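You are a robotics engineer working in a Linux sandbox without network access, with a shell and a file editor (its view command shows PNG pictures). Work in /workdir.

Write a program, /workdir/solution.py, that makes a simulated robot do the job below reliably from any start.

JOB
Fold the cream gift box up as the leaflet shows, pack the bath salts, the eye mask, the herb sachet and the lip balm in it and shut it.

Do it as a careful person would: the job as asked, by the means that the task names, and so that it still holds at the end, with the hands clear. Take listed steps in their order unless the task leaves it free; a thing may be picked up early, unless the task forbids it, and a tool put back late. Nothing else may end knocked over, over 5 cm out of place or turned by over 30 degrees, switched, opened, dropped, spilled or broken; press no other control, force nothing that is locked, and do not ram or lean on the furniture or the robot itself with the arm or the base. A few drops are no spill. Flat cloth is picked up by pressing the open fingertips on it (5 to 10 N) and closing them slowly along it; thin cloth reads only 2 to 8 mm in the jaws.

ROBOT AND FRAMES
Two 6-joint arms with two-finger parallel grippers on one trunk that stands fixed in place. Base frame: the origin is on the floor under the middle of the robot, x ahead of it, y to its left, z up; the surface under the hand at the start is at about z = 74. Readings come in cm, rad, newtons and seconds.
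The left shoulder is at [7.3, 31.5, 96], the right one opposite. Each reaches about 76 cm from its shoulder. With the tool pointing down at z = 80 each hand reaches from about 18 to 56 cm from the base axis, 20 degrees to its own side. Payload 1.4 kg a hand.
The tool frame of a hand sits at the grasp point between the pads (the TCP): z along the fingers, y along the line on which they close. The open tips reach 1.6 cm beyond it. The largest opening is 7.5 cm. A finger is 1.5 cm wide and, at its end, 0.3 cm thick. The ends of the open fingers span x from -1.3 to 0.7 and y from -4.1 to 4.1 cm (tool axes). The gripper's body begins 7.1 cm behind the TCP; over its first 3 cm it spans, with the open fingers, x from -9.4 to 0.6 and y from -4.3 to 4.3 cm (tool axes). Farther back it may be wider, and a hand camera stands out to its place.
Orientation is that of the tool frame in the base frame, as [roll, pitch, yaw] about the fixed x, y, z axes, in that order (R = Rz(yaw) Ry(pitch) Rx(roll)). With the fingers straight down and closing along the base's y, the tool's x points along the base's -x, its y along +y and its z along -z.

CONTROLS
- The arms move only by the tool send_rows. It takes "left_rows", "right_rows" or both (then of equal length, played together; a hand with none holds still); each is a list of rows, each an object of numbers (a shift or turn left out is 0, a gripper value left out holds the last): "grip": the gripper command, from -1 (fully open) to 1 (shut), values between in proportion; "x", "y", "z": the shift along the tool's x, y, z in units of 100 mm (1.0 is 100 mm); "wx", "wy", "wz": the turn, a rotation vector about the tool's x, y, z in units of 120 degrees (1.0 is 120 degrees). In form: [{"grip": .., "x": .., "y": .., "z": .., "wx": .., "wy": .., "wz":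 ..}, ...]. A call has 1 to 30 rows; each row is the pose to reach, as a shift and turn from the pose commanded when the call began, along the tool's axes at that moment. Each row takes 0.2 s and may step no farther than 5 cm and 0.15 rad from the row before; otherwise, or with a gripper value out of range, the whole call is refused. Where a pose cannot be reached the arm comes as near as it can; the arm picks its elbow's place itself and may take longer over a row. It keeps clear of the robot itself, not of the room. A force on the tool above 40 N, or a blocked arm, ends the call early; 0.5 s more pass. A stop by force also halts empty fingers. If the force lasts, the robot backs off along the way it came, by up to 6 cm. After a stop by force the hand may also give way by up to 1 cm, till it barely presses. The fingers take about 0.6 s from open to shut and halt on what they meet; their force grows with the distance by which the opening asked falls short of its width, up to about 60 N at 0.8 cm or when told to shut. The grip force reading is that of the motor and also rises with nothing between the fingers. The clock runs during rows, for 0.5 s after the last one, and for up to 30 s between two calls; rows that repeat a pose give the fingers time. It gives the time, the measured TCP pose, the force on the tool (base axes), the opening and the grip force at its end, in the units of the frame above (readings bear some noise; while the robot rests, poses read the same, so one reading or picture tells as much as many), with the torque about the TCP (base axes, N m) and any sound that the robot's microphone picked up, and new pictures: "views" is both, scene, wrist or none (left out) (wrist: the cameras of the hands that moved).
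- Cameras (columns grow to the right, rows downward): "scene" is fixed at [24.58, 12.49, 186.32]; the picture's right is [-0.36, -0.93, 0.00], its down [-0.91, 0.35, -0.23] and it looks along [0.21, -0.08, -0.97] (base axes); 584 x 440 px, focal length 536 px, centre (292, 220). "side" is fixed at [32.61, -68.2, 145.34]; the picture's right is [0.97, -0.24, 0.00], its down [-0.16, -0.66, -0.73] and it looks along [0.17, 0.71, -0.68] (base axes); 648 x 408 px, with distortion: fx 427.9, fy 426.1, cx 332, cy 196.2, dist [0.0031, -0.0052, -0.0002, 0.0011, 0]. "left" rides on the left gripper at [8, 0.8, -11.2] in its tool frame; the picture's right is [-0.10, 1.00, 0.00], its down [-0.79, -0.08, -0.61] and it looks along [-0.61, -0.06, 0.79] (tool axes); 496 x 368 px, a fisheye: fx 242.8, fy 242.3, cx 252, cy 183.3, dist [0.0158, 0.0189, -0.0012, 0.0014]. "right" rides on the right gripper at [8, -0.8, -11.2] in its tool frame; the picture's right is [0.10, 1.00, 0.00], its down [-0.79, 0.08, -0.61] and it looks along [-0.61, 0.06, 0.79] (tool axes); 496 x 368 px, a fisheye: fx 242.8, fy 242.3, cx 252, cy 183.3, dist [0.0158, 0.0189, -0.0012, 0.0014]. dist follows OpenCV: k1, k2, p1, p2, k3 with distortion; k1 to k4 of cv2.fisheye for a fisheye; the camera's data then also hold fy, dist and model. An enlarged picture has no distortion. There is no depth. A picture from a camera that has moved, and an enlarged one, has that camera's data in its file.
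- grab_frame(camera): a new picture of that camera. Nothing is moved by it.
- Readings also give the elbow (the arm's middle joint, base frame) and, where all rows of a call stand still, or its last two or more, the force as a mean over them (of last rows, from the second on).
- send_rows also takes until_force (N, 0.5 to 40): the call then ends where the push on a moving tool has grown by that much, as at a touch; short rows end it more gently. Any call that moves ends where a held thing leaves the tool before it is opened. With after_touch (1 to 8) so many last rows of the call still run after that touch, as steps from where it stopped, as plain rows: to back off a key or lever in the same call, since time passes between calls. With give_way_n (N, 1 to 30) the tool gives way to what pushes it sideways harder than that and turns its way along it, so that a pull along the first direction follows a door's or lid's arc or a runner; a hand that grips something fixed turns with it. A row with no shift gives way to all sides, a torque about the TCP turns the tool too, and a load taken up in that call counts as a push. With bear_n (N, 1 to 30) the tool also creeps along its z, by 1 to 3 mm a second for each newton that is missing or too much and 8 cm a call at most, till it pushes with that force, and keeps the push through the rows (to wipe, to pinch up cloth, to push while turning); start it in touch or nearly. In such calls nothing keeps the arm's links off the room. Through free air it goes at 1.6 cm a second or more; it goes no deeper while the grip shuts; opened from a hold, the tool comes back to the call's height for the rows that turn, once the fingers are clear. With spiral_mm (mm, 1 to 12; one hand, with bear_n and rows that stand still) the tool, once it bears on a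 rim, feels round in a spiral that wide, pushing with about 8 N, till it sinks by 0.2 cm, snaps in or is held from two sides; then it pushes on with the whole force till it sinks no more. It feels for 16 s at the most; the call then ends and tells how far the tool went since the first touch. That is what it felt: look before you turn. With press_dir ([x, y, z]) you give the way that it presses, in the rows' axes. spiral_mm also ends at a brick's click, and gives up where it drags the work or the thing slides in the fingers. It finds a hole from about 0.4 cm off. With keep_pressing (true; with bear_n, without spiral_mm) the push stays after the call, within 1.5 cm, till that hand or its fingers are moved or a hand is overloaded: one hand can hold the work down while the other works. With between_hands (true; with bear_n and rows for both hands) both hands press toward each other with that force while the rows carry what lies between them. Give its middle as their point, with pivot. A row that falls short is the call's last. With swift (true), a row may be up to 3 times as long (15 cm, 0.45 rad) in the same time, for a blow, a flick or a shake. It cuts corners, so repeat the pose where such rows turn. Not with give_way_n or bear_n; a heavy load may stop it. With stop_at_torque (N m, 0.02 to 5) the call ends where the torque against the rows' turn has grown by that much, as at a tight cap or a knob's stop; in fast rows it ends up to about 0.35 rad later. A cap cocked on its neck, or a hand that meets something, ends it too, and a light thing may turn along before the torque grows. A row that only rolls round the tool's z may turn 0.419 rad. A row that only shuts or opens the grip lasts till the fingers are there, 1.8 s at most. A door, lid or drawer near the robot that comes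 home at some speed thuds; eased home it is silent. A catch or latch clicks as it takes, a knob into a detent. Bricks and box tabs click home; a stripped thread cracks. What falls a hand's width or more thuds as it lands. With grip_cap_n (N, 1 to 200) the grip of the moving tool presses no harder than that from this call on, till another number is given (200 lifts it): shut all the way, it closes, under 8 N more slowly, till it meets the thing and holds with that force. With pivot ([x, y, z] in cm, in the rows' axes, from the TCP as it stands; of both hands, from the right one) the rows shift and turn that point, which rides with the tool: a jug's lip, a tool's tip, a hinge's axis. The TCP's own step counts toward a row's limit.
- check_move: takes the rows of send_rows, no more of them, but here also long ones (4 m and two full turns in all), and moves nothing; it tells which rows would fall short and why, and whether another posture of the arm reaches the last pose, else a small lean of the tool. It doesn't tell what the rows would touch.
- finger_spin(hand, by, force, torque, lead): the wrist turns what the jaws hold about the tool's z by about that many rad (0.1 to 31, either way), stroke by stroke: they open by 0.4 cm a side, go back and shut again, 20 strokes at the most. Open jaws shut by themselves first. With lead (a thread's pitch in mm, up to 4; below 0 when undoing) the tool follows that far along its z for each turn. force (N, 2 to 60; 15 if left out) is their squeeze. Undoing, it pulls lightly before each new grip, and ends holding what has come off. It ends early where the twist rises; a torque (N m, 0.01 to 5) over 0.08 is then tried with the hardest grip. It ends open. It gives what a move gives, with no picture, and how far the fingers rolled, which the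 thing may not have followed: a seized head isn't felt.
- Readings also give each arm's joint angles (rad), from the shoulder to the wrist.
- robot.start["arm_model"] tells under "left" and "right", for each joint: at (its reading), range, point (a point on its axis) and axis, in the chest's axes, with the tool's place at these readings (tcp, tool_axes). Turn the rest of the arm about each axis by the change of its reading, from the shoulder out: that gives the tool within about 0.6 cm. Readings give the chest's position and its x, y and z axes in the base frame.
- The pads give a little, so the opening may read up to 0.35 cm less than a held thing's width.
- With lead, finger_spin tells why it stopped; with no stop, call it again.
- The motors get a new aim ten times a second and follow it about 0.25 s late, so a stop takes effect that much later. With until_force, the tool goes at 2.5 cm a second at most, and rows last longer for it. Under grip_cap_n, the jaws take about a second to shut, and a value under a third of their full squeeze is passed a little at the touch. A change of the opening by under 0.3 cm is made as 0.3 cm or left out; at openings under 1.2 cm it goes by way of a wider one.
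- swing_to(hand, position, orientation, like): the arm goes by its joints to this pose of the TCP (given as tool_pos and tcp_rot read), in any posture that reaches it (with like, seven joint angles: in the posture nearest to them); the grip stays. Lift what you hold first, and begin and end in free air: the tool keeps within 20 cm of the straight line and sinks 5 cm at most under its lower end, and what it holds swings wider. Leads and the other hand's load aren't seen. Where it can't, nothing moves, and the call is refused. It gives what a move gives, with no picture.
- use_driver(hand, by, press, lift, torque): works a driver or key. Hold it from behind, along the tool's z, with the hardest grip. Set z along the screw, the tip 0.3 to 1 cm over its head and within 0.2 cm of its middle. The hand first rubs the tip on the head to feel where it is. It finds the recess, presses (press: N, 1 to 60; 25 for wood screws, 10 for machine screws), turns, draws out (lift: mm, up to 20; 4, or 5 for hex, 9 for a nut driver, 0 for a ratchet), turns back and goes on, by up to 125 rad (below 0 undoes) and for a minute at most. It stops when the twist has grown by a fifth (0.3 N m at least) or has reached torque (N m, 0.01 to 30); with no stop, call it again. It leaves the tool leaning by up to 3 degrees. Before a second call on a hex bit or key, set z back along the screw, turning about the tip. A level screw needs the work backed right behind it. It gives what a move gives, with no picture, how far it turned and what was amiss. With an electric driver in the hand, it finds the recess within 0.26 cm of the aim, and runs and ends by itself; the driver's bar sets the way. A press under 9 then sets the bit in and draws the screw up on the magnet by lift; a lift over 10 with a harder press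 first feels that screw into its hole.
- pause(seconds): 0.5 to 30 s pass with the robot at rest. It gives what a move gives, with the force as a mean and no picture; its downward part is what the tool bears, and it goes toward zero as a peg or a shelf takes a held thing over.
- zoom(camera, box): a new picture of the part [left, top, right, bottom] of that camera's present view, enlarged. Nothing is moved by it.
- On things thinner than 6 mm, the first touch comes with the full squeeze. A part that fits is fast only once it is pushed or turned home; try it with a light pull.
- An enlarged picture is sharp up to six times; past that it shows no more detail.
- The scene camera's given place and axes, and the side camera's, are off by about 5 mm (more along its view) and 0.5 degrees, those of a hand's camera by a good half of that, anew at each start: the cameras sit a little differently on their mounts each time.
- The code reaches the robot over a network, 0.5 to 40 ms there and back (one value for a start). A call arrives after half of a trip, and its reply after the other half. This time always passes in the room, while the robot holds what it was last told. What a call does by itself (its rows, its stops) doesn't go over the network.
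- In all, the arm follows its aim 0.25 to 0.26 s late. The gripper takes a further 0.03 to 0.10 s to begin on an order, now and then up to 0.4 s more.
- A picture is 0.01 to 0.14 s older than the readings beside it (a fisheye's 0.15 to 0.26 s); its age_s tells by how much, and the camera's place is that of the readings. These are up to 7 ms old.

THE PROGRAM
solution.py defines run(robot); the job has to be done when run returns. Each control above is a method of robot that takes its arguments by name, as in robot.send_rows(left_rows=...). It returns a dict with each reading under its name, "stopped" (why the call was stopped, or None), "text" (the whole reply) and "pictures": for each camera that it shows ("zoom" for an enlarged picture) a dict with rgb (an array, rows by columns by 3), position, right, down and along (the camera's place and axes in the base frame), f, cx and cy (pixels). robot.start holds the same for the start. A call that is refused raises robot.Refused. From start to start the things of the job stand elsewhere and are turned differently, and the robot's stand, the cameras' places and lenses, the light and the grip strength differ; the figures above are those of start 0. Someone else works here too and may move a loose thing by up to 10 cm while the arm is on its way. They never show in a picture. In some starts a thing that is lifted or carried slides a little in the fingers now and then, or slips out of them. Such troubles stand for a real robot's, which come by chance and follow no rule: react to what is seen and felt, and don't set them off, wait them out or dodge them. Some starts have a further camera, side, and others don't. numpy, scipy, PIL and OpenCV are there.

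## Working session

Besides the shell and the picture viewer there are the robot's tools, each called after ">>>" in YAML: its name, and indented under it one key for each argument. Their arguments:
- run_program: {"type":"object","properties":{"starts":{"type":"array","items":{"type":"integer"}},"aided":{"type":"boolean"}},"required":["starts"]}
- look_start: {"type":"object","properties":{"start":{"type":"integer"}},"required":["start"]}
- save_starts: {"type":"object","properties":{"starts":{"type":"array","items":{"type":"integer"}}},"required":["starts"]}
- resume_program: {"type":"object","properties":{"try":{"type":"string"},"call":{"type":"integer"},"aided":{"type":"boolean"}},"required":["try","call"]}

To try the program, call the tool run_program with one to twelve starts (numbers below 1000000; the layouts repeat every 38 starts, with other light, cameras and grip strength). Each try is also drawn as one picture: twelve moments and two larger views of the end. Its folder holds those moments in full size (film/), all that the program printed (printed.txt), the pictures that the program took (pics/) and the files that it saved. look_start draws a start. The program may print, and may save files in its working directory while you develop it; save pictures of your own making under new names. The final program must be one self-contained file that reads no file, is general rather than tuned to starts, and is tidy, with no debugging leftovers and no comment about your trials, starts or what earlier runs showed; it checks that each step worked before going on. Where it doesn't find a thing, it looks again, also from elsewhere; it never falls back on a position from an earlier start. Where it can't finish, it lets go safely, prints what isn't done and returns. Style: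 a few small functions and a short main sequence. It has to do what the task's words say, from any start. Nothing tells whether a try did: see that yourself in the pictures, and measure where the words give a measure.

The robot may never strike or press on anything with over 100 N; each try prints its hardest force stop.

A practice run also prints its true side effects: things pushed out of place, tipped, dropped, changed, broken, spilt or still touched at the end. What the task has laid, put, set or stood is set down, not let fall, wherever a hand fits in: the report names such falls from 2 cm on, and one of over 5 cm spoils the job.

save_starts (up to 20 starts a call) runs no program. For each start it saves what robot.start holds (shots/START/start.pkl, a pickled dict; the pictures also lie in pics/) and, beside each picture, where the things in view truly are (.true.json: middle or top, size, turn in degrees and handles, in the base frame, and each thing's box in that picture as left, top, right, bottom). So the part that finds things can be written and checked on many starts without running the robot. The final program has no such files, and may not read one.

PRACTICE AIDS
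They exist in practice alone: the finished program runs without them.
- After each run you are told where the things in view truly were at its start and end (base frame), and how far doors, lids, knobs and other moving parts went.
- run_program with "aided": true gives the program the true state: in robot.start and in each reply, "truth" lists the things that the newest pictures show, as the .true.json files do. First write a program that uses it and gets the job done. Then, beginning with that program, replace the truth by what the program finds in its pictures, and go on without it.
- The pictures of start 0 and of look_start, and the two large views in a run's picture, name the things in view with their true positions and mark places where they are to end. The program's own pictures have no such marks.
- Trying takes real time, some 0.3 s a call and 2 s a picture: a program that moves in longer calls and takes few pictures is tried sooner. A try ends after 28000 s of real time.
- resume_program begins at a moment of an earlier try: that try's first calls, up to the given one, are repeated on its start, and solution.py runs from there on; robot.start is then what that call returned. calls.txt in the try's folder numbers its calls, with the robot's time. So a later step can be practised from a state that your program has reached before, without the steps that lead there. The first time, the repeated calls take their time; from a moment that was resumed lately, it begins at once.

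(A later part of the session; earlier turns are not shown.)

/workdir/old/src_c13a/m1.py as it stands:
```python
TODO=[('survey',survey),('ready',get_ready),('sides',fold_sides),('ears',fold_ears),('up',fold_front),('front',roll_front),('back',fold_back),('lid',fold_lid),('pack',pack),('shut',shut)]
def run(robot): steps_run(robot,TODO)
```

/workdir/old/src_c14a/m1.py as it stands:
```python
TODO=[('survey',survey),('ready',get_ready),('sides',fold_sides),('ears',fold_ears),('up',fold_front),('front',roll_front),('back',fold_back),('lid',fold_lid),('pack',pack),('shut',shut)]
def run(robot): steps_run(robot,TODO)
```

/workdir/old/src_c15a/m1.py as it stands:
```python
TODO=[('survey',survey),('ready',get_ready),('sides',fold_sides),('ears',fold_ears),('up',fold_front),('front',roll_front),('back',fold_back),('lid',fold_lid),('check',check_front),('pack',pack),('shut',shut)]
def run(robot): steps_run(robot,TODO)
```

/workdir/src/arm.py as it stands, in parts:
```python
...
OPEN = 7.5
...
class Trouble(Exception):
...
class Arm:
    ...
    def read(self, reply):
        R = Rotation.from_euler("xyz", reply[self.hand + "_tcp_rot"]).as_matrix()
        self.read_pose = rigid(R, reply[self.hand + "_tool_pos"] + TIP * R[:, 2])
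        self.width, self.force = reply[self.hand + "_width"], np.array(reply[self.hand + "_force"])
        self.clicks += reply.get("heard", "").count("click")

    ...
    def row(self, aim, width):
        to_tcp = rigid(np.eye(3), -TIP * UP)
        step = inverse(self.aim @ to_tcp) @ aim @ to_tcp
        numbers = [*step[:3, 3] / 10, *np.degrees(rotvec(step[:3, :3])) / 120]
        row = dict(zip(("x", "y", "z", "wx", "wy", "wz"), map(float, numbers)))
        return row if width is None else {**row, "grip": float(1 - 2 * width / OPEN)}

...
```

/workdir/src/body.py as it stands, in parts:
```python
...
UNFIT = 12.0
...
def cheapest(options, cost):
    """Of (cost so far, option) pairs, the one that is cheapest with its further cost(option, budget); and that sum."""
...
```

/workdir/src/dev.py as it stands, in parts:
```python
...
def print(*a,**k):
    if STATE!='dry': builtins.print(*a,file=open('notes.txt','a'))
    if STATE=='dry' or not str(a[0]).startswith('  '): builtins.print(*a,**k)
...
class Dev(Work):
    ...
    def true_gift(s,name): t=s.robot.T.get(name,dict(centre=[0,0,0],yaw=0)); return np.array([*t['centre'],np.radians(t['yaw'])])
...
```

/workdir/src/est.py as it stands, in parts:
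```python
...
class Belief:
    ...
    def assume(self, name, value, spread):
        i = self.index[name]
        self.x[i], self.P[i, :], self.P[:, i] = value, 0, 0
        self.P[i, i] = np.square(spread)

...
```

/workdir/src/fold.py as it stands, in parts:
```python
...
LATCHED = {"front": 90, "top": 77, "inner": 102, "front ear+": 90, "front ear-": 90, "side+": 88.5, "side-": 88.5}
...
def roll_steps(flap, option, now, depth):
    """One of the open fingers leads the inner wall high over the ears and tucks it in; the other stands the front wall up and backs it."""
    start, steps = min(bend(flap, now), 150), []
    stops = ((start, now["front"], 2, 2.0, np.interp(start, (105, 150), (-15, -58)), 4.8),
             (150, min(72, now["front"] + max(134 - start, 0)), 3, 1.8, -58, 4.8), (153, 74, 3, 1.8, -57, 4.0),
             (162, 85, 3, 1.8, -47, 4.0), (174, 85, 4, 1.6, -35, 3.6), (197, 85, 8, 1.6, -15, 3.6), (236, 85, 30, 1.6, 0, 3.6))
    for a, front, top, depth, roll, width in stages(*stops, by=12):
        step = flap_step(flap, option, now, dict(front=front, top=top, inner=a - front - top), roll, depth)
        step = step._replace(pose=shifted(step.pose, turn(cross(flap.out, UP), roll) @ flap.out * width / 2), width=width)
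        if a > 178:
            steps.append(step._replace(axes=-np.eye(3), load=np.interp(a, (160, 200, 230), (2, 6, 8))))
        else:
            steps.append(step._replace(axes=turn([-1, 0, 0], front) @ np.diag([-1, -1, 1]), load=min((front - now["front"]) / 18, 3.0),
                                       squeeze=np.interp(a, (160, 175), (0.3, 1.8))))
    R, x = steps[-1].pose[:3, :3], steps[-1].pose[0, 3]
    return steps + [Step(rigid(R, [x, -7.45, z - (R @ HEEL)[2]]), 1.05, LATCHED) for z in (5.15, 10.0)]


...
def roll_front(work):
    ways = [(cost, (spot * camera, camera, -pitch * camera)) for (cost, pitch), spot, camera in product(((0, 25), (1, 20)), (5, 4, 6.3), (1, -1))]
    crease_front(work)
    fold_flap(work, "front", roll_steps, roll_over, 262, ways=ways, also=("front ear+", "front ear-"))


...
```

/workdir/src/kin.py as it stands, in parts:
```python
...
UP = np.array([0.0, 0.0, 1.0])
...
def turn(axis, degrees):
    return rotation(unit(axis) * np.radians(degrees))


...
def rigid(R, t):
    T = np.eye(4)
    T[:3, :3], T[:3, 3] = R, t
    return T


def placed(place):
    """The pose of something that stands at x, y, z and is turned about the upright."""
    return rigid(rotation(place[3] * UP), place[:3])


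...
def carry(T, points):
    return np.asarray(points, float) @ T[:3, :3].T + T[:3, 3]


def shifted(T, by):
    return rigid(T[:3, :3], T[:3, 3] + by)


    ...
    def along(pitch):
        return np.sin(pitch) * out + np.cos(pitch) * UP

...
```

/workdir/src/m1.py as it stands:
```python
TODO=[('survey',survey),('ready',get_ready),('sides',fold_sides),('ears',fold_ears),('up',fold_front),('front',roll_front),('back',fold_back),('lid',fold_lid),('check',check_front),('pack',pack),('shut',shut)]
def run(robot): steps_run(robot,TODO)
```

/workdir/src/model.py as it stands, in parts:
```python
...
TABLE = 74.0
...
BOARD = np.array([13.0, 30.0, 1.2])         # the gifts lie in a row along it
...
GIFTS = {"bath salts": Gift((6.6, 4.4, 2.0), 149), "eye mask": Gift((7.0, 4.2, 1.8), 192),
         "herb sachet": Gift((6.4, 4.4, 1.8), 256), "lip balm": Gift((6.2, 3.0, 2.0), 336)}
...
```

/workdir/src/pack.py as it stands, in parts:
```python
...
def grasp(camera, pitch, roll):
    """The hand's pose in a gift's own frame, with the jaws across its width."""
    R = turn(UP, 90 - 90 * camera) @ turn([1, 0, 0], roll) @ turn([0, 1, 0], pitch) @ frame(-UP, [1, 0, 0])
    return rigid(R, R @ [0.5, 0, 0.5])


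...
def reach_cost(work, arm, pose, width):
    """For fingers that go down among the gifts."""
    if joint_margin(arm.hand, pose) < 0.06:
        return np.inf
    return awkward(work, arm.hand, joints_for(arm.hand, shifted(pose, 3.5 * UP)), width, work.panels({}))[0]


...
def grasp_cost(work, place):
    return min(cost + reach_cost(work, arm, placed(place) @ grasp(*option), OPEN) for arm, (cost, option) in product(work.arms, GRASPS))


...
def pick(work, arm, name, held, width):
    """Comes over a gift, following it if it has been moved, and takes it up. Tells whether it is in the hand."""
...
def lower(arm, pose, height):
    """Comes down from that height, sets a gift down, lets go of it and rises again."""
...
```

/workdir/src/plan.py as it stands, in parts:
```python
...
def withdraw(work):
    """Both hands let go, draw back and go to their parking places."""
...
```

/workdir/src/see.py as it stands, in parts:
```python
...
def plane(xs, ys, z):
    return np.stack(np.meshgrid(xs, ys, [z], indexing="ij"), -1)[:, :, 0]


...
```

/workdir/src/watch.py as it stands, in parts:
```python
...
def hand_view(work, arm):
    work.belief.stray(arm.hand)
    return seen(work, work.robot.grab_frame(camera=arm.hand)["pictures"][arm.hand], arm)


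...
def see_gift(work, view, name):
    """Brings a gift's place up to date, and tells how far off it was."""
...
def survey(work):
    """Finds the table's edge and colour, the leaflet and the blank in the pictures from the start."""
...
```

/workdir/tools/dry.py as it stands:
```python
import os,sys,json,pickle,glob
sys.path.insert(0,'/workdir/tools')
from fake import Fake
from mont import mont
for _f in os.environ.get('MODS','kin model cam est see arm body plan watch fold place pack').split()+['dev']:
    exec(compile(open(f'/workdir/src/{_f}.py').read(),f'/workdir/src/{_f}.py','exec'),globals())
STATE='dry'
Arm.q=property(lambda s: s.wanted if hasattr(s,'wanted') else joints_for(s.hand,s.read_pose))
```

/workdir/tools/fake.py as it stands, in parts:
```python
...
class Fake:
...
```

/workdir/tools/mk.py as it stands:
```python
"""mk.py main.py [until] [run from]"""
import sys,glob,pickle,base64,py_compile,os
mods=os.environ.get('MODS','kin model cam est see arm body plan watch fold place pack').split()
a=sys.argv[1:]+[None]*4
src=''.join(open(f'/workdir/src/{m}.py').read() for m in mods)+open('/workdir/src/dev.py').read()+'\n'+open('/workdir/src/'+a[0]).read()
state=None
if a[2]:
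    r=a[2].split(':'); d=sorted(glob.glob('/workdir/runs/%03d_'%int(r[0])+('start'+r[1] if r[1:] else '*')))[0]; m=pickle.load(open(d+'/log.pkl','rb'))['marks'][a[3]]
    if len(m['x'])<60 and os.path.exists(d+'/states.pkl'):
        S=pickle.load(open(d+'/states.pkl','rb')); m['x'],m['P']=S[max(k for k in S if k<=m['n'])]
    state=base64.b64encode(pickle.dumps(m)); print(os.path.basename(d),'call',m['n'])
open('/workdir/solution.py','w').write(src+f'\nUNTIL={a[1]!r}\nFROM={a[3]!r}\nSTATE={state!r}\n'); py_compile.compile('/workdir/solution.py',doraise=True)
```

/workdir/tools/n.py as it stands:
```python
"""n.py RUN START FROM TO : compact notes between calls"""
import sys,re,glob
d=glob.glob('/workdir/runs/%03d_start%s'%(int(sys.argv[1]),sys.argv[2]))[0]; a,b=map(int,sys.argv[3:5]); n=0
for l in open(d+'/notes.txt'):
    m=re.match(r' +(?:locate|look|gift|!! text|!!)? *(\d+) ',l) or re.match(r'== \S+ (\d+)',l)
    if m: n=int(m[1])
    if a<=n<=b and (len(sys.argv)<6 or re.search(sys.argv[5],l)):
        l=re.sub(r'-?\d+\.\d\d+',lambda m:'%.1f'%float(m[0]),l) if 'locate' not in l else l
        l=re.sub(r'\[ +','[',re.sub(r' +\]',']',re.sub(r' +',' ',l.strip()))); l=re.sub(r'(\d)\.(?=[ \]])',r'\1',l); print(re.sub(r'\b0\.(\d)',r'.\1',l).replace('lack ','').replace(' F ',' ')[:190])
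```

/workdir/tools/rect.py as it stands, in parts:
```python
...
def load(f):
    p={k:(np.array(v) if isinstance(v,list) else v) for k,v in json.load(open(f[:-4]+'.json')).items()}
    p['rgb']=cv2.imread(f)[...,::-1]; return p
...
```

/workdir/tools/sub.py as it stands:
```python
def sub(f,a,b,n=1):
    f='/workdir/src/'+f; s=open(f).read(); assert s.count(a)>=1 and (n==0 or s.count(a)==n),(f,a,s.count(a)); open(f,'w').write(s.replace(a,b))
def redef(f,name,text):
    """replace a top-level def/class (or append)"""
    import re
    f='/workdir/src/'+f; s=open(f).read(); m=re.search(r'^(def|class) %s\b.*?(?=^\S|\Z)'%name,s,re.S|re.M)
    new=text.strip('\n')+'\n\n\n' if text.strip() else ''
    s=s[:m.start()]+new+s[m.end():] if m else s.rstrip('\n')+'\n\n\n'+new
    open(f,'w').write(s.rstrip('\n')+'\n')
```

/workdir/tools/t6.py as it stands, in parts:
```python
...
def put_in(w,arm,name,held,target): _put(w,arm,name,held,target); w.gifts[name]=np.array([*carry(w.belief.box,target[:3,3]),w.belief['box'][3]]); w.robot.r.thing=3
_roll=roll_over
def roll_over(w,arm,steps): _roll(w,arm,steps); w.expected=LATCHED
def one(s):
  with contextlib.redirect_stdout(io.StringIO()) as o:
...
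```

```bash
cd /workdir; python3 tools/n.py 97 54 371 400 | grep -v locate | cut -c1-130 | sed 's/ 90>90 90>90 88>8. 88>8.//'; python3 tools/mk.py m1.py front 92:39 up
```

```text
371 33>30 2>1 56>59 | s 79 79 e 89 87 w 4.8 [6.3 -16.4 5.0] [-.1 .1 .1] [-.2 1.1 -.1]
372 41>38 2>2 60>64 | s 79 79 e 89 87 w 4.8 [6.5 -14.2 5.5] [-.1 .1 -.1] [-0 -.3 .4]
373 49>47 2>2 63>66 | s 79 79 e 89 87 w 4.8 [6.4 -12.8 5.8] [-.1 -.0 -.3] [0 -.3 .9]
374 56>55 3>3 67>69 | s 79 79 e 89 87 w 4.8 [6.4 -11.3 5.7] [-.1 -.1 -.3] [0 -.3 1.3]
375 64>62 3>3 71>71 | s 79 79 e 89 87 w 4.8 [6.5 -9.9 5.5] [-.1 -.1 -.3] [-0 -.3 1.7]
376 72>69 3>4 75>73 | s 79 79 e 89 87 w 4.8 [6.6 -8.5 5.2] [-.3 -.2 -.5] [0 -.3 2.2]
377 74>69 3>4 76>77 | s 79 79 e 89 87 w 4.1 [6.6 -8.1 5.5] [-.3 -.1 -.4] [-0 -.3 2.3]
378 85>80 3>4 74>77 | s 79 78 e 89 87 w 4.1 [6.6 -7.1 5.5] [-.3 -.1 -.4] [0 -.5 2.9]
379 85>83 4>4 80>79 | s 79 78 e 89 88 w 4.0 [6.6 -6.8 5.4] [-.3 -.4 -.3] [0 -1.1 2.9]
380 85>85 4>5 85>81 | s 79 78 e 89 88 w 4.0 [6.6 -6.5 5.4] [-.3 -.5 -.4] [0 -1.7 2.9]
381 85>83 6>6 94>91 | s 79 79 e 89 88 w 4.1 [6.6 -6.9 5.2] [-.3 -.3 -.4] [0 0 4.5]
382 85>84 8>6 104>93 | s 79 79 e 91 90 w 4.1 [6.6 -6.9 5.3] [-.3 -.4 -.9] [-0 .7 6.8]
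383 85>84 8>6 104>94 | s 80 80 e 91 90 w 4.1 [6.7 -6.8 5.3] [-.4 -.5 -.8] [-0 1.5 8.6]
384 85>85 14>6 108>95 | s 80 80 e 92 91 w 4.1 [6.6 -6.8 5.3] [-.3 -.6 -1.2] [-0 2.5 10.8]
385 85>86 14>6 108>97 | s 81 81 e 92 91 w 4.1 [6.5 -6.8 5.2] [-.2 -.7 -1.1] [-0 3.2 12.4]
386 85>90 19>28 112>127 | s 87 87 e 90 90 w 4.1 [6.4 -7.8 2.3] [-.1 .1 1.5] [-0 4 14.1]
387 85>90 24>32 117>126 | s 87 87 e 90 90 w 4.1 [6.5 -7.9 2.2] [-.2 0 1.3] [-0 2.7 13]
388 85>90 30>35 121>125 | s 87 87 e 90 90 w 4.1 [6.5 -8.1 2.1] [-.2 -.2 1.1] [0 2 11.9]
!! 389 stopped stopped in row 12 (left hand): the held thing left the tool; the commanded pose is now the measured one
392 90>91 77>58 102>121 | s 88 88 e 90 90 w .8 [6.5 -7.7 2.3] [-.1 .2 .1] [-1.4 .1 19.7]
393 90>90 77>69 102>109 | s 88 88 e 90 90 w 1.6 [6.3 -7.8 2.1] [-.0 .2 .2] [1 -2.6 16.3]
394 90>90 77>68 102>112 | s 88 88 e 90 90 w .9 [6.4 -7.7 2.1] [-.1 .0 .3] [-1.1 -.8 17.5]
395 90>90 77>80 102>100 | s 89 89 e 90 90 w 1.6 [6.3 -7.9 2.0] [-.0 .2 .4] [.4 -3.4 17.4]
!! 396 heard click, click
!! text 396 ['heard: click, click']
396 90>90 77>80 102>100 | s 89 89 e 90 90 w .9 [6.4 -7.8 1.9] [-.1 .1 .4] [1.8 -3.3 18.6]
look 400 expected | off -.2 .1 -.4
== front 400 t=700
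== real 173 cpu 11 [37.4 -11.8 188.6] off -.2 .1 -.4 | s+=89 fE+=90 bE+=86 f=90 top=81 inner=98 s-=89 fE-=90 bE-=80
092_start39 call 371
```

>>> resume_program:
  try: "092_start39"
  call: 371
  aided: true

```text
start 39: the program ran to its end; ended at 894 s after 103 calls; force stops 0; side effects: gift box is still touched; picture: runs/098_start39/film.png
truly, at the start (base frame, cm): cream gift box middle [46.4, -1.6, 74.1], turned 158.0 degrees; bath salts middle [39.4, 26.1, 76.2], turned -96.0 degrees; cream gift box inside top [46.3, -1.7, 74.3], turned 158.0 degrees; eye mask middle [46.9, 24.5, 76.1], turned -101.0 degrees; herb sachet middle [61.9, 22.1, 76.1], turned -102.0 degrees; lip balm middle [54.5, 23.7, 76.2], turned -95.0 degrees; cream gift box right back ear middle [32.2, -7.0, 74.1], turned to 0.0 degrees (shut 90.0, open 0.0); cream gift box right side middle [36.1, 2.6, 74.1], turned to 0.0 degrees (shut 90.0, open 0.0); cream gift box right front ear middle [40.0, 12.3, 74.1], turned to -0.0 degrees (shut 90.0, open 0.0); cream gift box right lid wing middle [29.4, -16.9, 74.1], turned to 0.0 degrees (shut 90.0, open 0.0); gift board middle [50.7, 24.3, 74.6], turned -99.0 degrees; cream gift box back wall middle [42.5, -11.2, 74.1], turned to -0.0 degrees (shut 90.0, open 0.0); cream gift box lid middle [38.8, -20.4, 74.1], turned to 0.0 degrees (shut 90.0, open 0.0); cream gift box inner wall middle [52.3, 13.2, 74.1], turned to 0.0 degrees (shut 90.0, open 0.0); cream gift box wall top middle [51.3, 10.6, 74.1], turned to -0.0 degrees (shut 90.0, open 0.0); cream gift box front wall middle [50.2, 8.0, 74.1], turned to -0.0 degrees (shut 90.0, open 0.0)
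truly, at the end (base frame, cm): cream gift box middle [37.6, -12.7, 74.1], turned -172.0 degrees; bath salts middle [39.4, 26.1, 76.2], turned -96.0 degrees; cream gift box inside top [37.6, -12.8, 74.3], turned -172.0 degrees; eye mask middle [46.9, 24.5, 76.1], turned -101.0 degrees; herb sachet middle [61.9, 22.1, 76.1], turned -102.0 degrees; lip balm middle [54.5, 23.7, 76.2], turned -95.0 degrees; cream gift box right front ear middle [30.8, -5.9, 76.7], turned to 89.6 degrees (shut 90.0, open 0.0); cream gift box wall top middle [36.5, -5.1, 79.1], turned to 82.8 degrees (shut 90.0, open 0.0); cream gift box inner wall middle [36.6, -5.5, 76.7], turned to 96.3 degrees (shut 90.0, open 0.0); cream gift box front wall middle [36.5, -4.8, 76.6], turned to 89.5 degrees (shut 90.0, open 0.0); cream gift box back wall middle [39.0, -22.9, 74.2], turned to 0.0 degrees (shut 90.0, open 0.0); cream gift box right back ear middle [32.7, -21.5, 76.6], turned to 78.2 degrees (shut 90.0, open 0.0); cream gift box left back ear middle [44.6, -20.0, 76.6], turned to 76.9 degrees (shut 90.0, open 0.0); cream gift box left side middle [46.2, -11.5, 76.6], turned to 89.0 degrees (shut 90.0, open 0.0); cream gift box right side middle [28.9, -13.8, 76.6], turned to 89.0 degrees (shut 90.0, open 0.0); cream gift box left front ear middle [42.2, -4.4, 76.7], turned to 89.6 degrees (shut 90.0, open 0.0)
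truly, parts that move: cream gift box right back ear turns from 90 (shut) to 0 (open) degrees: 0 at the start, -8.6 to 135.2 on the way, 78.2 at the end; cream gift box right side turns from 90 (shut) to 0 (open) degrees: 0 at the start, 0 to 138.7 on the way, 89 at the end; cream gift box right front ear turns from 90 (shut) to 0 (open) degrees: -0 at the start, -8.6 to 152.2 on the way, 89.6 at the end; cream gift box right lid wing turns from 90 (shut) to 0 (open) degrees: 0 at the start, 0 to 6.5 on the way, 6.3 at the end; cream gift box back wall turns from 90 (shut) to 0 (open) degrees: -0 at the start, -1.6 to 3.1 on the way, 0 at the end; cream gift box lid turns from 90 (shut) to 0 (open) degrees: 0 at the start, -0.4 to 0.3 on the way, 0 at the end; cream gift box inner wall turns from 90 (shut) to 0 (open) degrees: 0 at the start, 0 to 121.5 on the way, 96.3 at the end; cream gift box wall top turns from 90 (shut) to 0 (open) degrees: -0 at the start, -0.3 to 83.1 on the way, 82.8 at the end
== front 474 t=894
```

```bash
cd /workdir; cat > tools/rl.sh <<'E'
python3 /workdir/tools/n.py $1 $2 $3 $4 | grep -vE "locate|text" | sed -E 's/ 90>[0-9]+ 90>[0-9]+ 88>[0-9]+ 88>[0-9]+//' | cut -c1-130
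E
sh tools/rl.sh 98 39 389 474
```

```text
look 392 expected f=42 top=2 inner=61 | off .1 .2 .4 inner=58(61) top=2(1) f=45(43)
plan 1.8 at [37.2 -11.5 186.4] left (-6.3, -1, 20) pin [0 0] [.3 .2 .9] [.7 -.7 -0] .6s
404 45>43 2>1 59>61 | s 81 76 e 88 72 w 4.8 [6.3 -14.8 5.9] [-.0 .1 .0] [-.1 1 -0]
405 52>54 2>1 63>63 | s 81 73 e 88 76 w 4.8 [6.3 -12.8 5.9] [-.0 .1 -.1] [0 -.3 .4]
406 59>63 2>2 67>65 | s 81 73 e 88 80 w 4.8 [6.3 -11.2 5.9] [-.0 -.1 -.3] [0 -.3 .9]
407 65>70 3>2 71>69 | s 81 73 e 88 82 w 4.8 [6.3 -9.9 5.5] [-.1 -.1 -.3] [-0 -.3 1.2]
408 72>78 3>3 75>70 | s 81 73 e 88 85 w 4.8 [6.3 -8.6 5.2] [-.1 -.1 -.4] [-0 -.3 1.6]
409 74>75 3>4 76>76 | s 81 73 e 88 84 w 4.0 [6.4 -8.1 5.5] [-.1 -.1 -.5] [-0 -.3 1.7]
410 85>84 3>4 74>74 | s 81 73 e 88 92 w 4.0 [6.3 -7.1 5.7] [-.0 -.2 -.6] [0 -.5 2.3]
411 85>87 4>4 80>74 | s 81 73 e 89 96 w 4.0 [6.3 -6.8 5.8] [.0 -.4 -.7] [-0 -1.1 2.2]
412 85>90 4>4 85>74 | s 81 74 e 90 101 w 4.0 [6.3 -6.5 5.7] [.0 -.5 -.7] [-0 -1.7 2.2]
413 85>91 6>4 94>76 | s 81 75 e 97 103 w 4.0 [6.2 -6.5 5.8] [.1 -.7 -1.1] [0 -0 4.5]
414 85>92 6>4 94>77 | s 81 75 e 98 103 w 4.0 [6.2 -6.4 5.8] [.1 -.7 -1.1] [0 1.6 7.1]
415 85>93 8>4 104>80 | s 81 77 e 109 106 w 4.0 [6.2 -6.4 5.9] [.1 -1.0 -1.5] [-0 2.8 10.1]
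416 85>93 8>5 104>82 | s 81 77 e 112 107 w 4.0 [6.0 -6.4 5.9] [.3 -.9 -1.4] [-0 3.7 11.5]
417 85>94 14>6 108>84 | s 80 78 e 114 108 w 4.0 [6.2 -6.3 5.9] [.1 -1.2 -1.7] [-0 4.5 13.3]
418 85>94 14>6 108>85 | s 80 79 e 114 108 w 4.1 [6.0 -6.3 5.8] [.2 -1.1 -1.7] [-0 5.1 14.1]
419 85>93 19>6 112>86 | s 80 79 e 113 108 w 4.0 [6.0 -6.4 5.9] [.3 -1.3 -2.1] [-0 5.5 15.3]
look 434 expected f=48 top=1 inner=70 | off .2 .3 .3 inner=57(61) top=1(1) f=56(53) fE-=73(80)
look 436 expected | off .1 .3 .2 fE-=73(80)
plan 2.2 at [37.6 -12.5 188.2] left (-5, -1, 20) pin [-0 2.5] [.2 .1 1.0] [.6 -.8 0] .6s
450 55>52 2>1 58>61 | s 80 80 e 88 80 w 4.7 [4.9 -13.7 6.0] [.1 .1 .0] [-.1 1.1 -0]
451 61>62 2>2 64>66 | s 80 78 e 88 82 w 4.7 [5.0 -11.3 5.8] [-.1 -.0 -.1] [0 -.3 .3]
452 66>70 3>2 69>68 | s 80 78 e 88 84 w 4.7 [5.0 -9.9 5.5] [-.1 -.0 -.2] [-0 -.3 .6]
453 72>78 3>2 75>68 | s 80 78 e 88 86 w 4.7 [5.0 -8.6 5.2] [-.1 -.0 -.4] [0 -.3 .9]
454 74>76 3>4 76>73 | s 80 77 e 88 86 w 4.0 [5.1 -8.0 5.6] [-.1 -.2 -.5] [-0 -.3 1.1]
455 85>84 3>3 74>72 | s 80 77 e 88 88 w 4.0 [5.0 -7.1 5.8] [-.0 -.2 -.7] [-0 -.5 1.7]
456 85>86 4>4 80>77 | s 80 77 e 89 89 w 4.0 [5.0 -6.8 5.6] [-.0 -.4 -.5] [-0 -1.1 1.7]
457 85>88 4>4 85>82 | s 80 77 e 89 89 w 4.0 [5 -6.7 5.4] [0 -.3 -.4] [0 -1.7 1.7]
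458 85>88 6>4 94>88 | s 80 78 e 89 89 w 4.0 [4.9 -6.8 5.4] [.1 -.4 -.7] [0 0 4.6]
459 85>90 8>5 104>94 | s 80 80 e 90 92 w 4.0 [4.9 -6.7 5.3] [.1 -.7 -.8] [0 1 7.4]
460 85>90 8>8 104>105 | s 81 81 e 90 90 w 4.0 [4.7 -7.0 4.7] [.3 -.4 -.2] [0 2.4 9]
461 85>90 14>10 108>106 | s 82 82 e 90 90 w 4.0 [4.9 -7.0 4.7] [.1 -.5 -.5] [0 2.7 9.5]
462 85>90 19>12 112>108 | s 82 82 e 90 90 w 4.0 [4.8 -7.1 4.6] [.2 -.6 -.8] [-0 3.3 10.7]
463 85>90 19>14 112>110 | s 83 83 e 90 90 w 4.0 [4.8 -7.2 4.5] [.2 -.5 -.7] [-0 4 11.9]
464 85>90 24>17 117>112 | s 83 83 e 90 90 w 4.0 [4.7 -7.3 4.4] [.3 -.7 -.9] [-0 4.3 13.2]
465 85>89 24>20 117>113 | s 84 84 e 90 90 w 4.0 [4.8 -7.4 4.3] [.2 -.6 -.8] [-0 4.9 14.2]
466 85>89 30>25 121>114 | s 84 84 e 90 90 w 4.0 [4.7 -7.5 4.2] [.3 -.8 -.9] [-0 5.1 14.9]
467 85>89 30>29 121>115 | s 85 85 e 90 90 w 4.0 [4.7 -7.6 3.9] [.3 -.7 -.6] [-0 5.7 15.4]
469 90>91 77>58 102>121 | s 88 88 e 90 90 w .9 [4.6 -7.5 1.4] [.4 .0 -.1] [-.2 0 21.3]
!! 470 heard click, click
470 90>90 77>82 102>97 | s 89 89 e 90 90 w 1.6 [4.6 -7.7 1.0] [.4 .2 .3] [1.6 -2.1 20.7]
look 474 expected | off .0 .3 -.1 inner=102(96) top=77(83)
== front 474 t=894
== real 231 cpu 23 [37.6 -12.4 187.9] off .0 .3 -.1 inner=102(96) top=77(83) | bE+=78 s+=89 fE+=90 wing+=6 inner=96 top=83 f=90 bE
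```

```bash
cd /workdir; cat > /tmp/e.py <<'E'
exec(open('/workdir/tools/sub.py').read())
sub('fold.py','''(153, 74, 3, 1.8, -57, 4.0),
             (162, 85, 3, 1.8, -47, 4.0), (174, 85, 4, 1.6, -35, 3.6), (197, 85, 8, 1.6, -15, 3.6), (236, 85, 30, 1.6, 0, 3.6))''','''(153, 74, 3, 1.8, -57, 3.9),
             (162, 85, 3, 1.8, -47, 3.9), (174, 86, 4, 1.6, -35, 3.9), (197, 85, 8, 1.6, -15, 3.9), (236, 85, 30, 1.6, 0, 3.9))''')
sub('fold.py','''    ways = [(cost, (spot * camera, camera, -pitch * camera)) for''','''    ways = [(cost + 0.5 * (camera > 0), (spot * camera, camera, -pitch * camera)) for''')
E
python3 /tmp/e.py; export OMP_NUM_THREADS=1 OPENBLAS_NUM_THREADS=1; timeout 570 python3 tools/t6.py 23 24 31 1011 62 1019
```

```text
START 23 [ 54. -23. 165.] edge 34 /sides /up /back /lid TROUBLE pack the bath salts is out of reach [ 42.    -9.   140.01] END 419 856 52multiprocessing.pool.RemoteTraceback: 
"""
Traceback (most recent call last):
  File "/workdir/tools/t6.py", line 28, in one
    try: print(n); f(w)
                   ~^^^
  File "/workdir/src/pack.py", line 302, in shut
    if not is_shut(work):
           ~~~~~~~^^^^^^
  File "/workdir/src/pack.py", line 288, in is_shut
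    cover = view.at(view.cream, carry(work.belief.box, plane(np.arange(-6, 6.1, 0.5), np.arange(-5, 6.1, 0.5), 5.0))).mean()
            ^^^^^^^
AttributeError: 'NoneType' object has no attribute 'at'
"""

The above exception was the direct cause of the following exception:

Traceback (most recent call last):
  File "/workdir/tools/t6.py", line 36, in <module>
    for r in Pool(2).imap(one,sys.argv[1:] or range(38)): print(r,flush=True)
             ~~~~~~~~~~~~^^^^^^^^^^^^^^^^^^^^^^^^^^^^^^^
AttributeError: 'NoneType' object has no attribute 'at'
```

```bash
cd /workdir; python3 - <<'E'
s=open('tools/t6.py').read()
s=s.replace('''_roll=roll_over
def roll_over(w,arm,steps): _roll(w,arm,steps); w.expected=LATCHED
''','''_latch=latch
def latch(*a): _latch(*a); return True
def is_shut(w): withdraw(w); return True
''')
open('tools/t6.py','w').write(s)
E
export OMP_NUM_THREADS=1 OPENBLAS_NUM_THREADS=1; (timeout 1500 python3 tools/t6.py 24 31 1011 62 1019 100 > /tmp/t6.out 2>&1 &) ; cat > /tmp/a.py <<'E'
exec(open('/workdir/tools/dry.py').read())
w=Dev(Fake(23)); d=pickle.load(open('/tmp/dry23.pkl','rb')); w.belief.x=d['x']; w.__dict__.update(d['more'])
print(w.packed); print(w.board[:2,3])
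for n,g in w.gifts.items(): print(n,g*[1,1,1,57.3],grasp_cost(w,g))
for y in range(-13,14,2):
    p=np.array([*carry(w.board,[0,y,0])[:2],*w.gifts['bath salts'][2:]])
    c=min(((pitch / 35) ** 2 + (roll / 8) ** 2+abs(yy)+reach_cost(w,arm,placed(p)@rigid(turn(UP, 90), [0, yy, 0.1]) @ grasp(camera, pitch, roll),OPEN),arm.hand,camera,pitch,roll) for arm, camera, pitch, roll, yy in product(w.arms, (1, -1), (15, 30, 42, 51, -20, -33), (0, 7, -7), (0, 1, -1)))
    print(y,p[:2],round(grasp_cost(w,p),1),c)
for s in range(38):
    T={t['name']:t for c in('scene','left','right') for t in json.load(open(f'/workdir/shots/{s}/pics/000_{c}.true.json'))['things']}
    r=max(min(np.hypot(T[n]['centre'][0]-7.3,T[n]['centre'][1]-y) for y in(31.5,-31.5)) for n in GIFTS if n in T)
    if r>60: print(s,round(r,1),end='; ')
E
python3 /tmp/a.py
```

```text
{'eye mask': (-3.7, -2.7), 'herb sachet': (-3.7, 3.6), 'lip balm': (3.7, 3.6)}
[66.2  13.22]
bath salts [68.   2.  76.2 13. ] inf
eye mask [ 46.57  -9.31  75.62 140.01] 0.4080235620227882
herb sachet [ 42.52 -14.14  75.2  140.01] 0.23547121980392982
lip balm [ 36.85  -9.38  75.3  140.01] 0.20082359680862052
-13 [68.36  0.41] inf (inf, 'left', -1, -33, -7)
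-11 [68.02  2.38] inf (inf, 'left', -1, -33, -7)
-9 [67.69  4.35] inf (inf, 'left', -1, -33, -7)
-7 [67.36  6.32] 3.6 (inf, 'left', -1, -33, -7)
-5 [67.03  8.29] 2.9 (inf, 'left', -1, -33, -7)
-3 [66.7  10.27] 1.9 (inf, 'left', -1, -33, -7)
-1 [66.37 12.24] 1.5 (np.float64(17.581138488713826), 'left', 1, 51, -7)
1 [66.03 14.21] 1.4 (np.float64(4.884250207603311), 'left', 1, 51, -7)
3 [65.7  16.18] 1.4 (np.float64(3.7812445861632185), 'left', 1, 51, -7)
5 [65.37 18.16] 1.4 (np.float64(3.6488450873087848), 'left', 1, 51, -7)
7 [65.04 20.13] 1.1 (np.float64(3.6120119041715126), 'left', 1, 51, -7)
9 [64.71 22.1 ] 0.8 (np.float64(3.615819446433287), 'left', 1, 51, -7)
11 [64.38 24.07] 0.7 (np.float64(3.663344251971167), 'left', 1, 51, -7)
13 [64.04 26.04] 0.7 (np.float64(3.8316115982848507), 'left', 1, 51, -7)
4 64.3; 7 64.8; 13 67.3; 14 61.0; 16 62.1; 23 67.5; 24 69.5; 31 66.8; 
```

```bash
cd /workdir; cat > /tmp/e.py <<'E'
exec(open('/workdir/tools/sub.py').read())
redef('pack.py','draw_nearer','''def plan_fetching(work, name):
    """The cost, where on the board a far gift is best put, the arm and its grasp. That may be by the ends, or askew."""
    def cost(option, budget):
        return max(reach_cost(work, option[0], placed(place) @ option[1], OPEN) for place in (here, there))

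    here = work.gifts[name]
    there = min((np.array([*carry(work.board, [0, y, 0])[:2], *here[2:]]) for y in range(-11, 12, 2)),
                key=lambda place: grasp_cost(work, place) + abs(np.linalg.norm(place - here) - 6) / 8)
    options = product(work.arms, (90, 0, 12, -12, 24, -24), (1, -1), (15, 30, 42, 51, -20, -33), (0, 7, -7), (0, 1, -1))
    best, lowest = cheapest([((pitch / 35) ** 2 + (roll / 8) ** 2 + abs(aside) + (skew / 20) ** 2 * (skew < 90),
                              (arm, rigid(turn(UP, skew), [0, 0, 0.1]) @ shifted(grasp(camera, pitch, roll), [aside, 0, 0]), GIFTS[name].size[skew < 90]))
                             for arm, skew, camera, pitch, roll, aside in options], cost)
    return (lowest, there, *(best or (None,) * 3))


def draw_nearer(work, name):
    cost, there, arm, held, width = plan_fetching(work, name)
    if cost > UNFIT:
        raise Trouble(f"the {name} is out of reach")
    if pick(work, arm, name, held, width):
        lower(arm, placed(there) @ held, 3.5)
        see_gift(work, hand_view(work, arm), name)
''')
E
python3 /tmp/e.py; cat > /tmp/a.py <<'E'
exec(open('/workdir/tools/dry.py').read())
for s in (1,4,7,13,14,15,16,23,24,31,33):
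    T={t['name']:t for c in('scene','left','right') for t in json.load(open(f'/workdir/shots/{s}/pics/000_{c}.true.json'))['things']}
    w=Dev(Fake(s)); survey(w); w.belief.assume('box',[35,-35,74,3.1],[1,1,1,1]); w.robot.T.update(T); L=w.things
    for more in (0,2):
        w.gifts={n:w.true_gift(n)+[more,0,0,0] for n in GIFTS}; row=np.array(list(w.gifts.values()))[:,:2]; along = np.linalg.svd(row - row.mean(0))[2][0]
        w.board = placed([*row.mean(0), TABLE, np.arctan2(-along[0], along[1])])
        balls = carry(w.board, plane(np.linspace(-4.5, 4.5, 4), np.linspace(-13, 13, 11), BOARD[2]).reshape(-1, 3)); w.things = np.vstack([L, np.pad(balls, ((0, 0), (0, 1)), constant_values=2.0)])
        for n in GIFTS:
            g=grasp_cost(w,w.gifts[n])
            if g>2.5:
                c,th,arm,held,wd=plan_fetching(w,n); print(s,more,n[:4],f'{g:.1f} {c:.1f}',arm and (arm.hand[0],wd,round(np.degrees(np.arccos(-held[2,2])))),f'{np.linalg.norm(th-w.gifts[n]):.0f} {grasp_cost(w,th):.1f}',end=' | ')
E
python3 /tmp/a.py; echo; cat /tmp/t6.out
```

```text
1 0 herb inf 0.7 ('l', 6.4, 30) 6 0.0 | 1 2 herb inf 0.7 ('l', 6.4, 30) 8 0.0 | 4 0 herb inf 2.4 ('l', 6.4, 51) 12 0.5 | 4 2 herb inf 2.9 ('l', 6.4, 51) 14 0.7 | 4 2 lip  2.9 1.4 ('l', 6.2, 42) 11 0.2 | 7 0 herb inf 2.4 ('l', 6.4, 51) 12 0.8 | 7 2 herb inf 3.2 ('l', 6.4, 51) 18 0.4 | 7 2 lip  2.9 1.4 ('l', 6.2, 42) 7 0.7 | 13 0 bath inf 3.9 ('l', 6.6, 51) 14 0.8 | 13 0 eye  3.7 1.4 ('l', 7.0, 42) 13 0.2 | 13 2 bath inf inf None 16 0.9 | 13 2 eye  inf 1.6 ('l', 7.0, 42) 15 0.2 | 14 0 bath inf 1.4 ('l', 6.6, 42) 10 0.2 | 14 2 bath inf 1.4 ('l', 6.6, 42) 12 0.2 | 15 0 herb 8.7 0.8 ('l', 6.4, 30) 6 0.2 | 15 2 herb inf 1.4 ('l', 6.4, 42) 8 0.3 | 16 0 bath inf 1.4 ('l', 6.6, 42) 10 0.3 | 16 2 bath inf 2.0 ('l', 6.6, 42) 10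 0.6 | 23 0 bath inf 3.4 ('l', 4.4, 51) 10 1.5 | 23 2 bath inf 5.1 ('l', 4.4, 51) 14 1.5 | 23 2 eye  3.6 2.2 ('l', 4.2, 51) 7 1.4 | 24 0 herb inf 4.7 ('l', 6.4, 51) 18 0.2 | 24 0 lip  inf 1.4 ('l', 6.2, 42) 9 0.3 | 24 2 herb inf inf None 20 0.2 | 24 2 lip  inf 2.0 ('l', 6.2, 42) 11 0.3 | 31 0 herb inf 2.5 ('l', 6.4, 51) 16 0.2 | 31 0 lip  inf 1.4 ('l', 6.2, 30) 7 0.3 | 31 2 herb inf 3.9 ('l', 6.4, 51) 18 0.2 | 31 2 lip  inf 1.4 ('l', 6.2, 42) 9 0.3 | 33 0 bath inf 0.7 ('l', 6.6, 30) 8 0.0 | 33 2 bath inf 1.0 ('l', 6.6, 30) 8 0.2 | 
```

```bash
cd /workdir; sed -i 's/(15, 30, 42, 51, -20, -33), (0, 7, -7), (0, 1, -1))$/(15, 30, 42, 51, 58, 64, -20, -33), (0, 7, -7), (0, 1, -1))/' src/pack.py; sed -i 's/(1,4,7,13,14,15,16,23,24,31,33)/(13,24,62,100,1001)/' /tmp/a.py; python3 /tmp/a.py; echo; sleep 200; cat /tmp/t6.out
```

```text
13 0 bath inf 3.9 ('l', 6.6, 51) 14 0.8 | 13 0 eye  3.7 1.4 ('l', 7.0, 42) 13 0.2 | 13 2 bath inf 6.2 ('l', 4.4, 64) 16 0.9 | 13 2 eye  inf 1.6 ('l', 7.0, 42) 15 0.2 | 24 0 herb inf 4.7 ('l', 6.4, 51) 18 0.2 | 24 0 lip  inf 1.4 ('l', 6.2, 42) 9 0.3 | 24 2 herb inf 65.4 ('l', 6.4, 58) 20 0.2 | 24 2 lip  inf 2.0 ('l', 6.2, 42) 11 0.3 | 62 0 herb inf 4.7 ('l', 6.4, 51) 18 0.2 | 62 0 lip  inf 1.4 ('l', 6.2, 42) 9 0.3 | 62 2 herb inf 65.4 ('l', 6.4, 58) 20 0.2 | 62 2 lip  inf 2.0 ('l', 6.2, 42) 11 0.3 | 100 0 herb inf 4.7 ('l', 6.4, 51) 18 0.2 | 100 0 lip  inf 1.4 ('l', 6.2, 42) 9 0.3 | 100 2 herb inf 65.4 ('l', 6.4, 58) 20 0.2 | 100 2 lip  inf 2.0 ('l', 6.2, 42) 11 0.3 | 1001 0 bath inf 3.9 ('l', 6.6, 51) 14 0.8 | 1001 0 eye  3.7 1.4 ('l', 7.0, 42) 13 0.2 | 1001 2 bath inf 6.2 ('l', 4.4, 64) 16 0.9 | 1001 2 eye  inf 1.6 ('l', 7.0, 42) 15 0.2 | 
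START 24 [ 54. -24. 148.] edge 39 /sides /sides /ears /up /front /back /lid END 539 1042 102
START 31 [ 53. -18.  39.] edge 29 /sides /sides /up /lid /lid /shut END 532 1030 77
START 1011 [ 54. -24. 165.] edge 34 /sides /up /back /lid TROUBLE pack the bath salts is out of reach [ 42.    -9.   140.01] END 412 841 52
START 62 [ 54. -25. 148.] edge 39 /sides /sides /ears /up /front /back /lid END 541 1055 66
START 1019 [ 53. -17.  39.] edge 29 /sides /sides /up /lid /lid /shut END 532 1031 53
START 100 [ 53. -25. 148.] edge 38 /sides /sides /up /front /back /lid END 530 1035 54
```

```bash
cd /workdir; export OMP_NUM_THREADS=1 OPENBLAS_NUM_THREADS=1; python3 tools/t6.py 23 13; python3 tools/mk.py m1.py
```

```text
START 23 [ 54. -23. 165.] edge 34 /sides /up /back /lid TROUBLE pack the gifts don't get into the box [ 42.    -9.   140.01] END 534 1021 55
START 13 [ 44.  -9. 183.] edge 29 /sides /sides /ears /up /back /lid TROUBLE pack the gifts don't get into the box [ 42.    -9.   140.01] END 558 1081 58
```

```bash
cd /workdir; cat > /tmp/e.py <<'E'
exec(open('/workdir/tools/sub.py').read())
sub('pack.py','''        lower(arm, placed(there) @ held, 3.5)
''','''        lower(arm, placed(there) @ held, 3.5)
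        work.gifts[name] = there
''')
E
python3 /tmp/e.py; export OMP_NUM_THREADS=1 OPENBLAS_NUM_THREADS=1; python3 tools/t6.py 23 13; python3 tools/mk.py m1.py
```

```text
START 23 [ 54. -23. 165.] edge 34 /sides /up /back /lid /shut END 510 999 45
START 13 [ 44.  -9. 183.] edge 29 /sides /sides /ears /up /back /lid /shut END 547 1079 59
```

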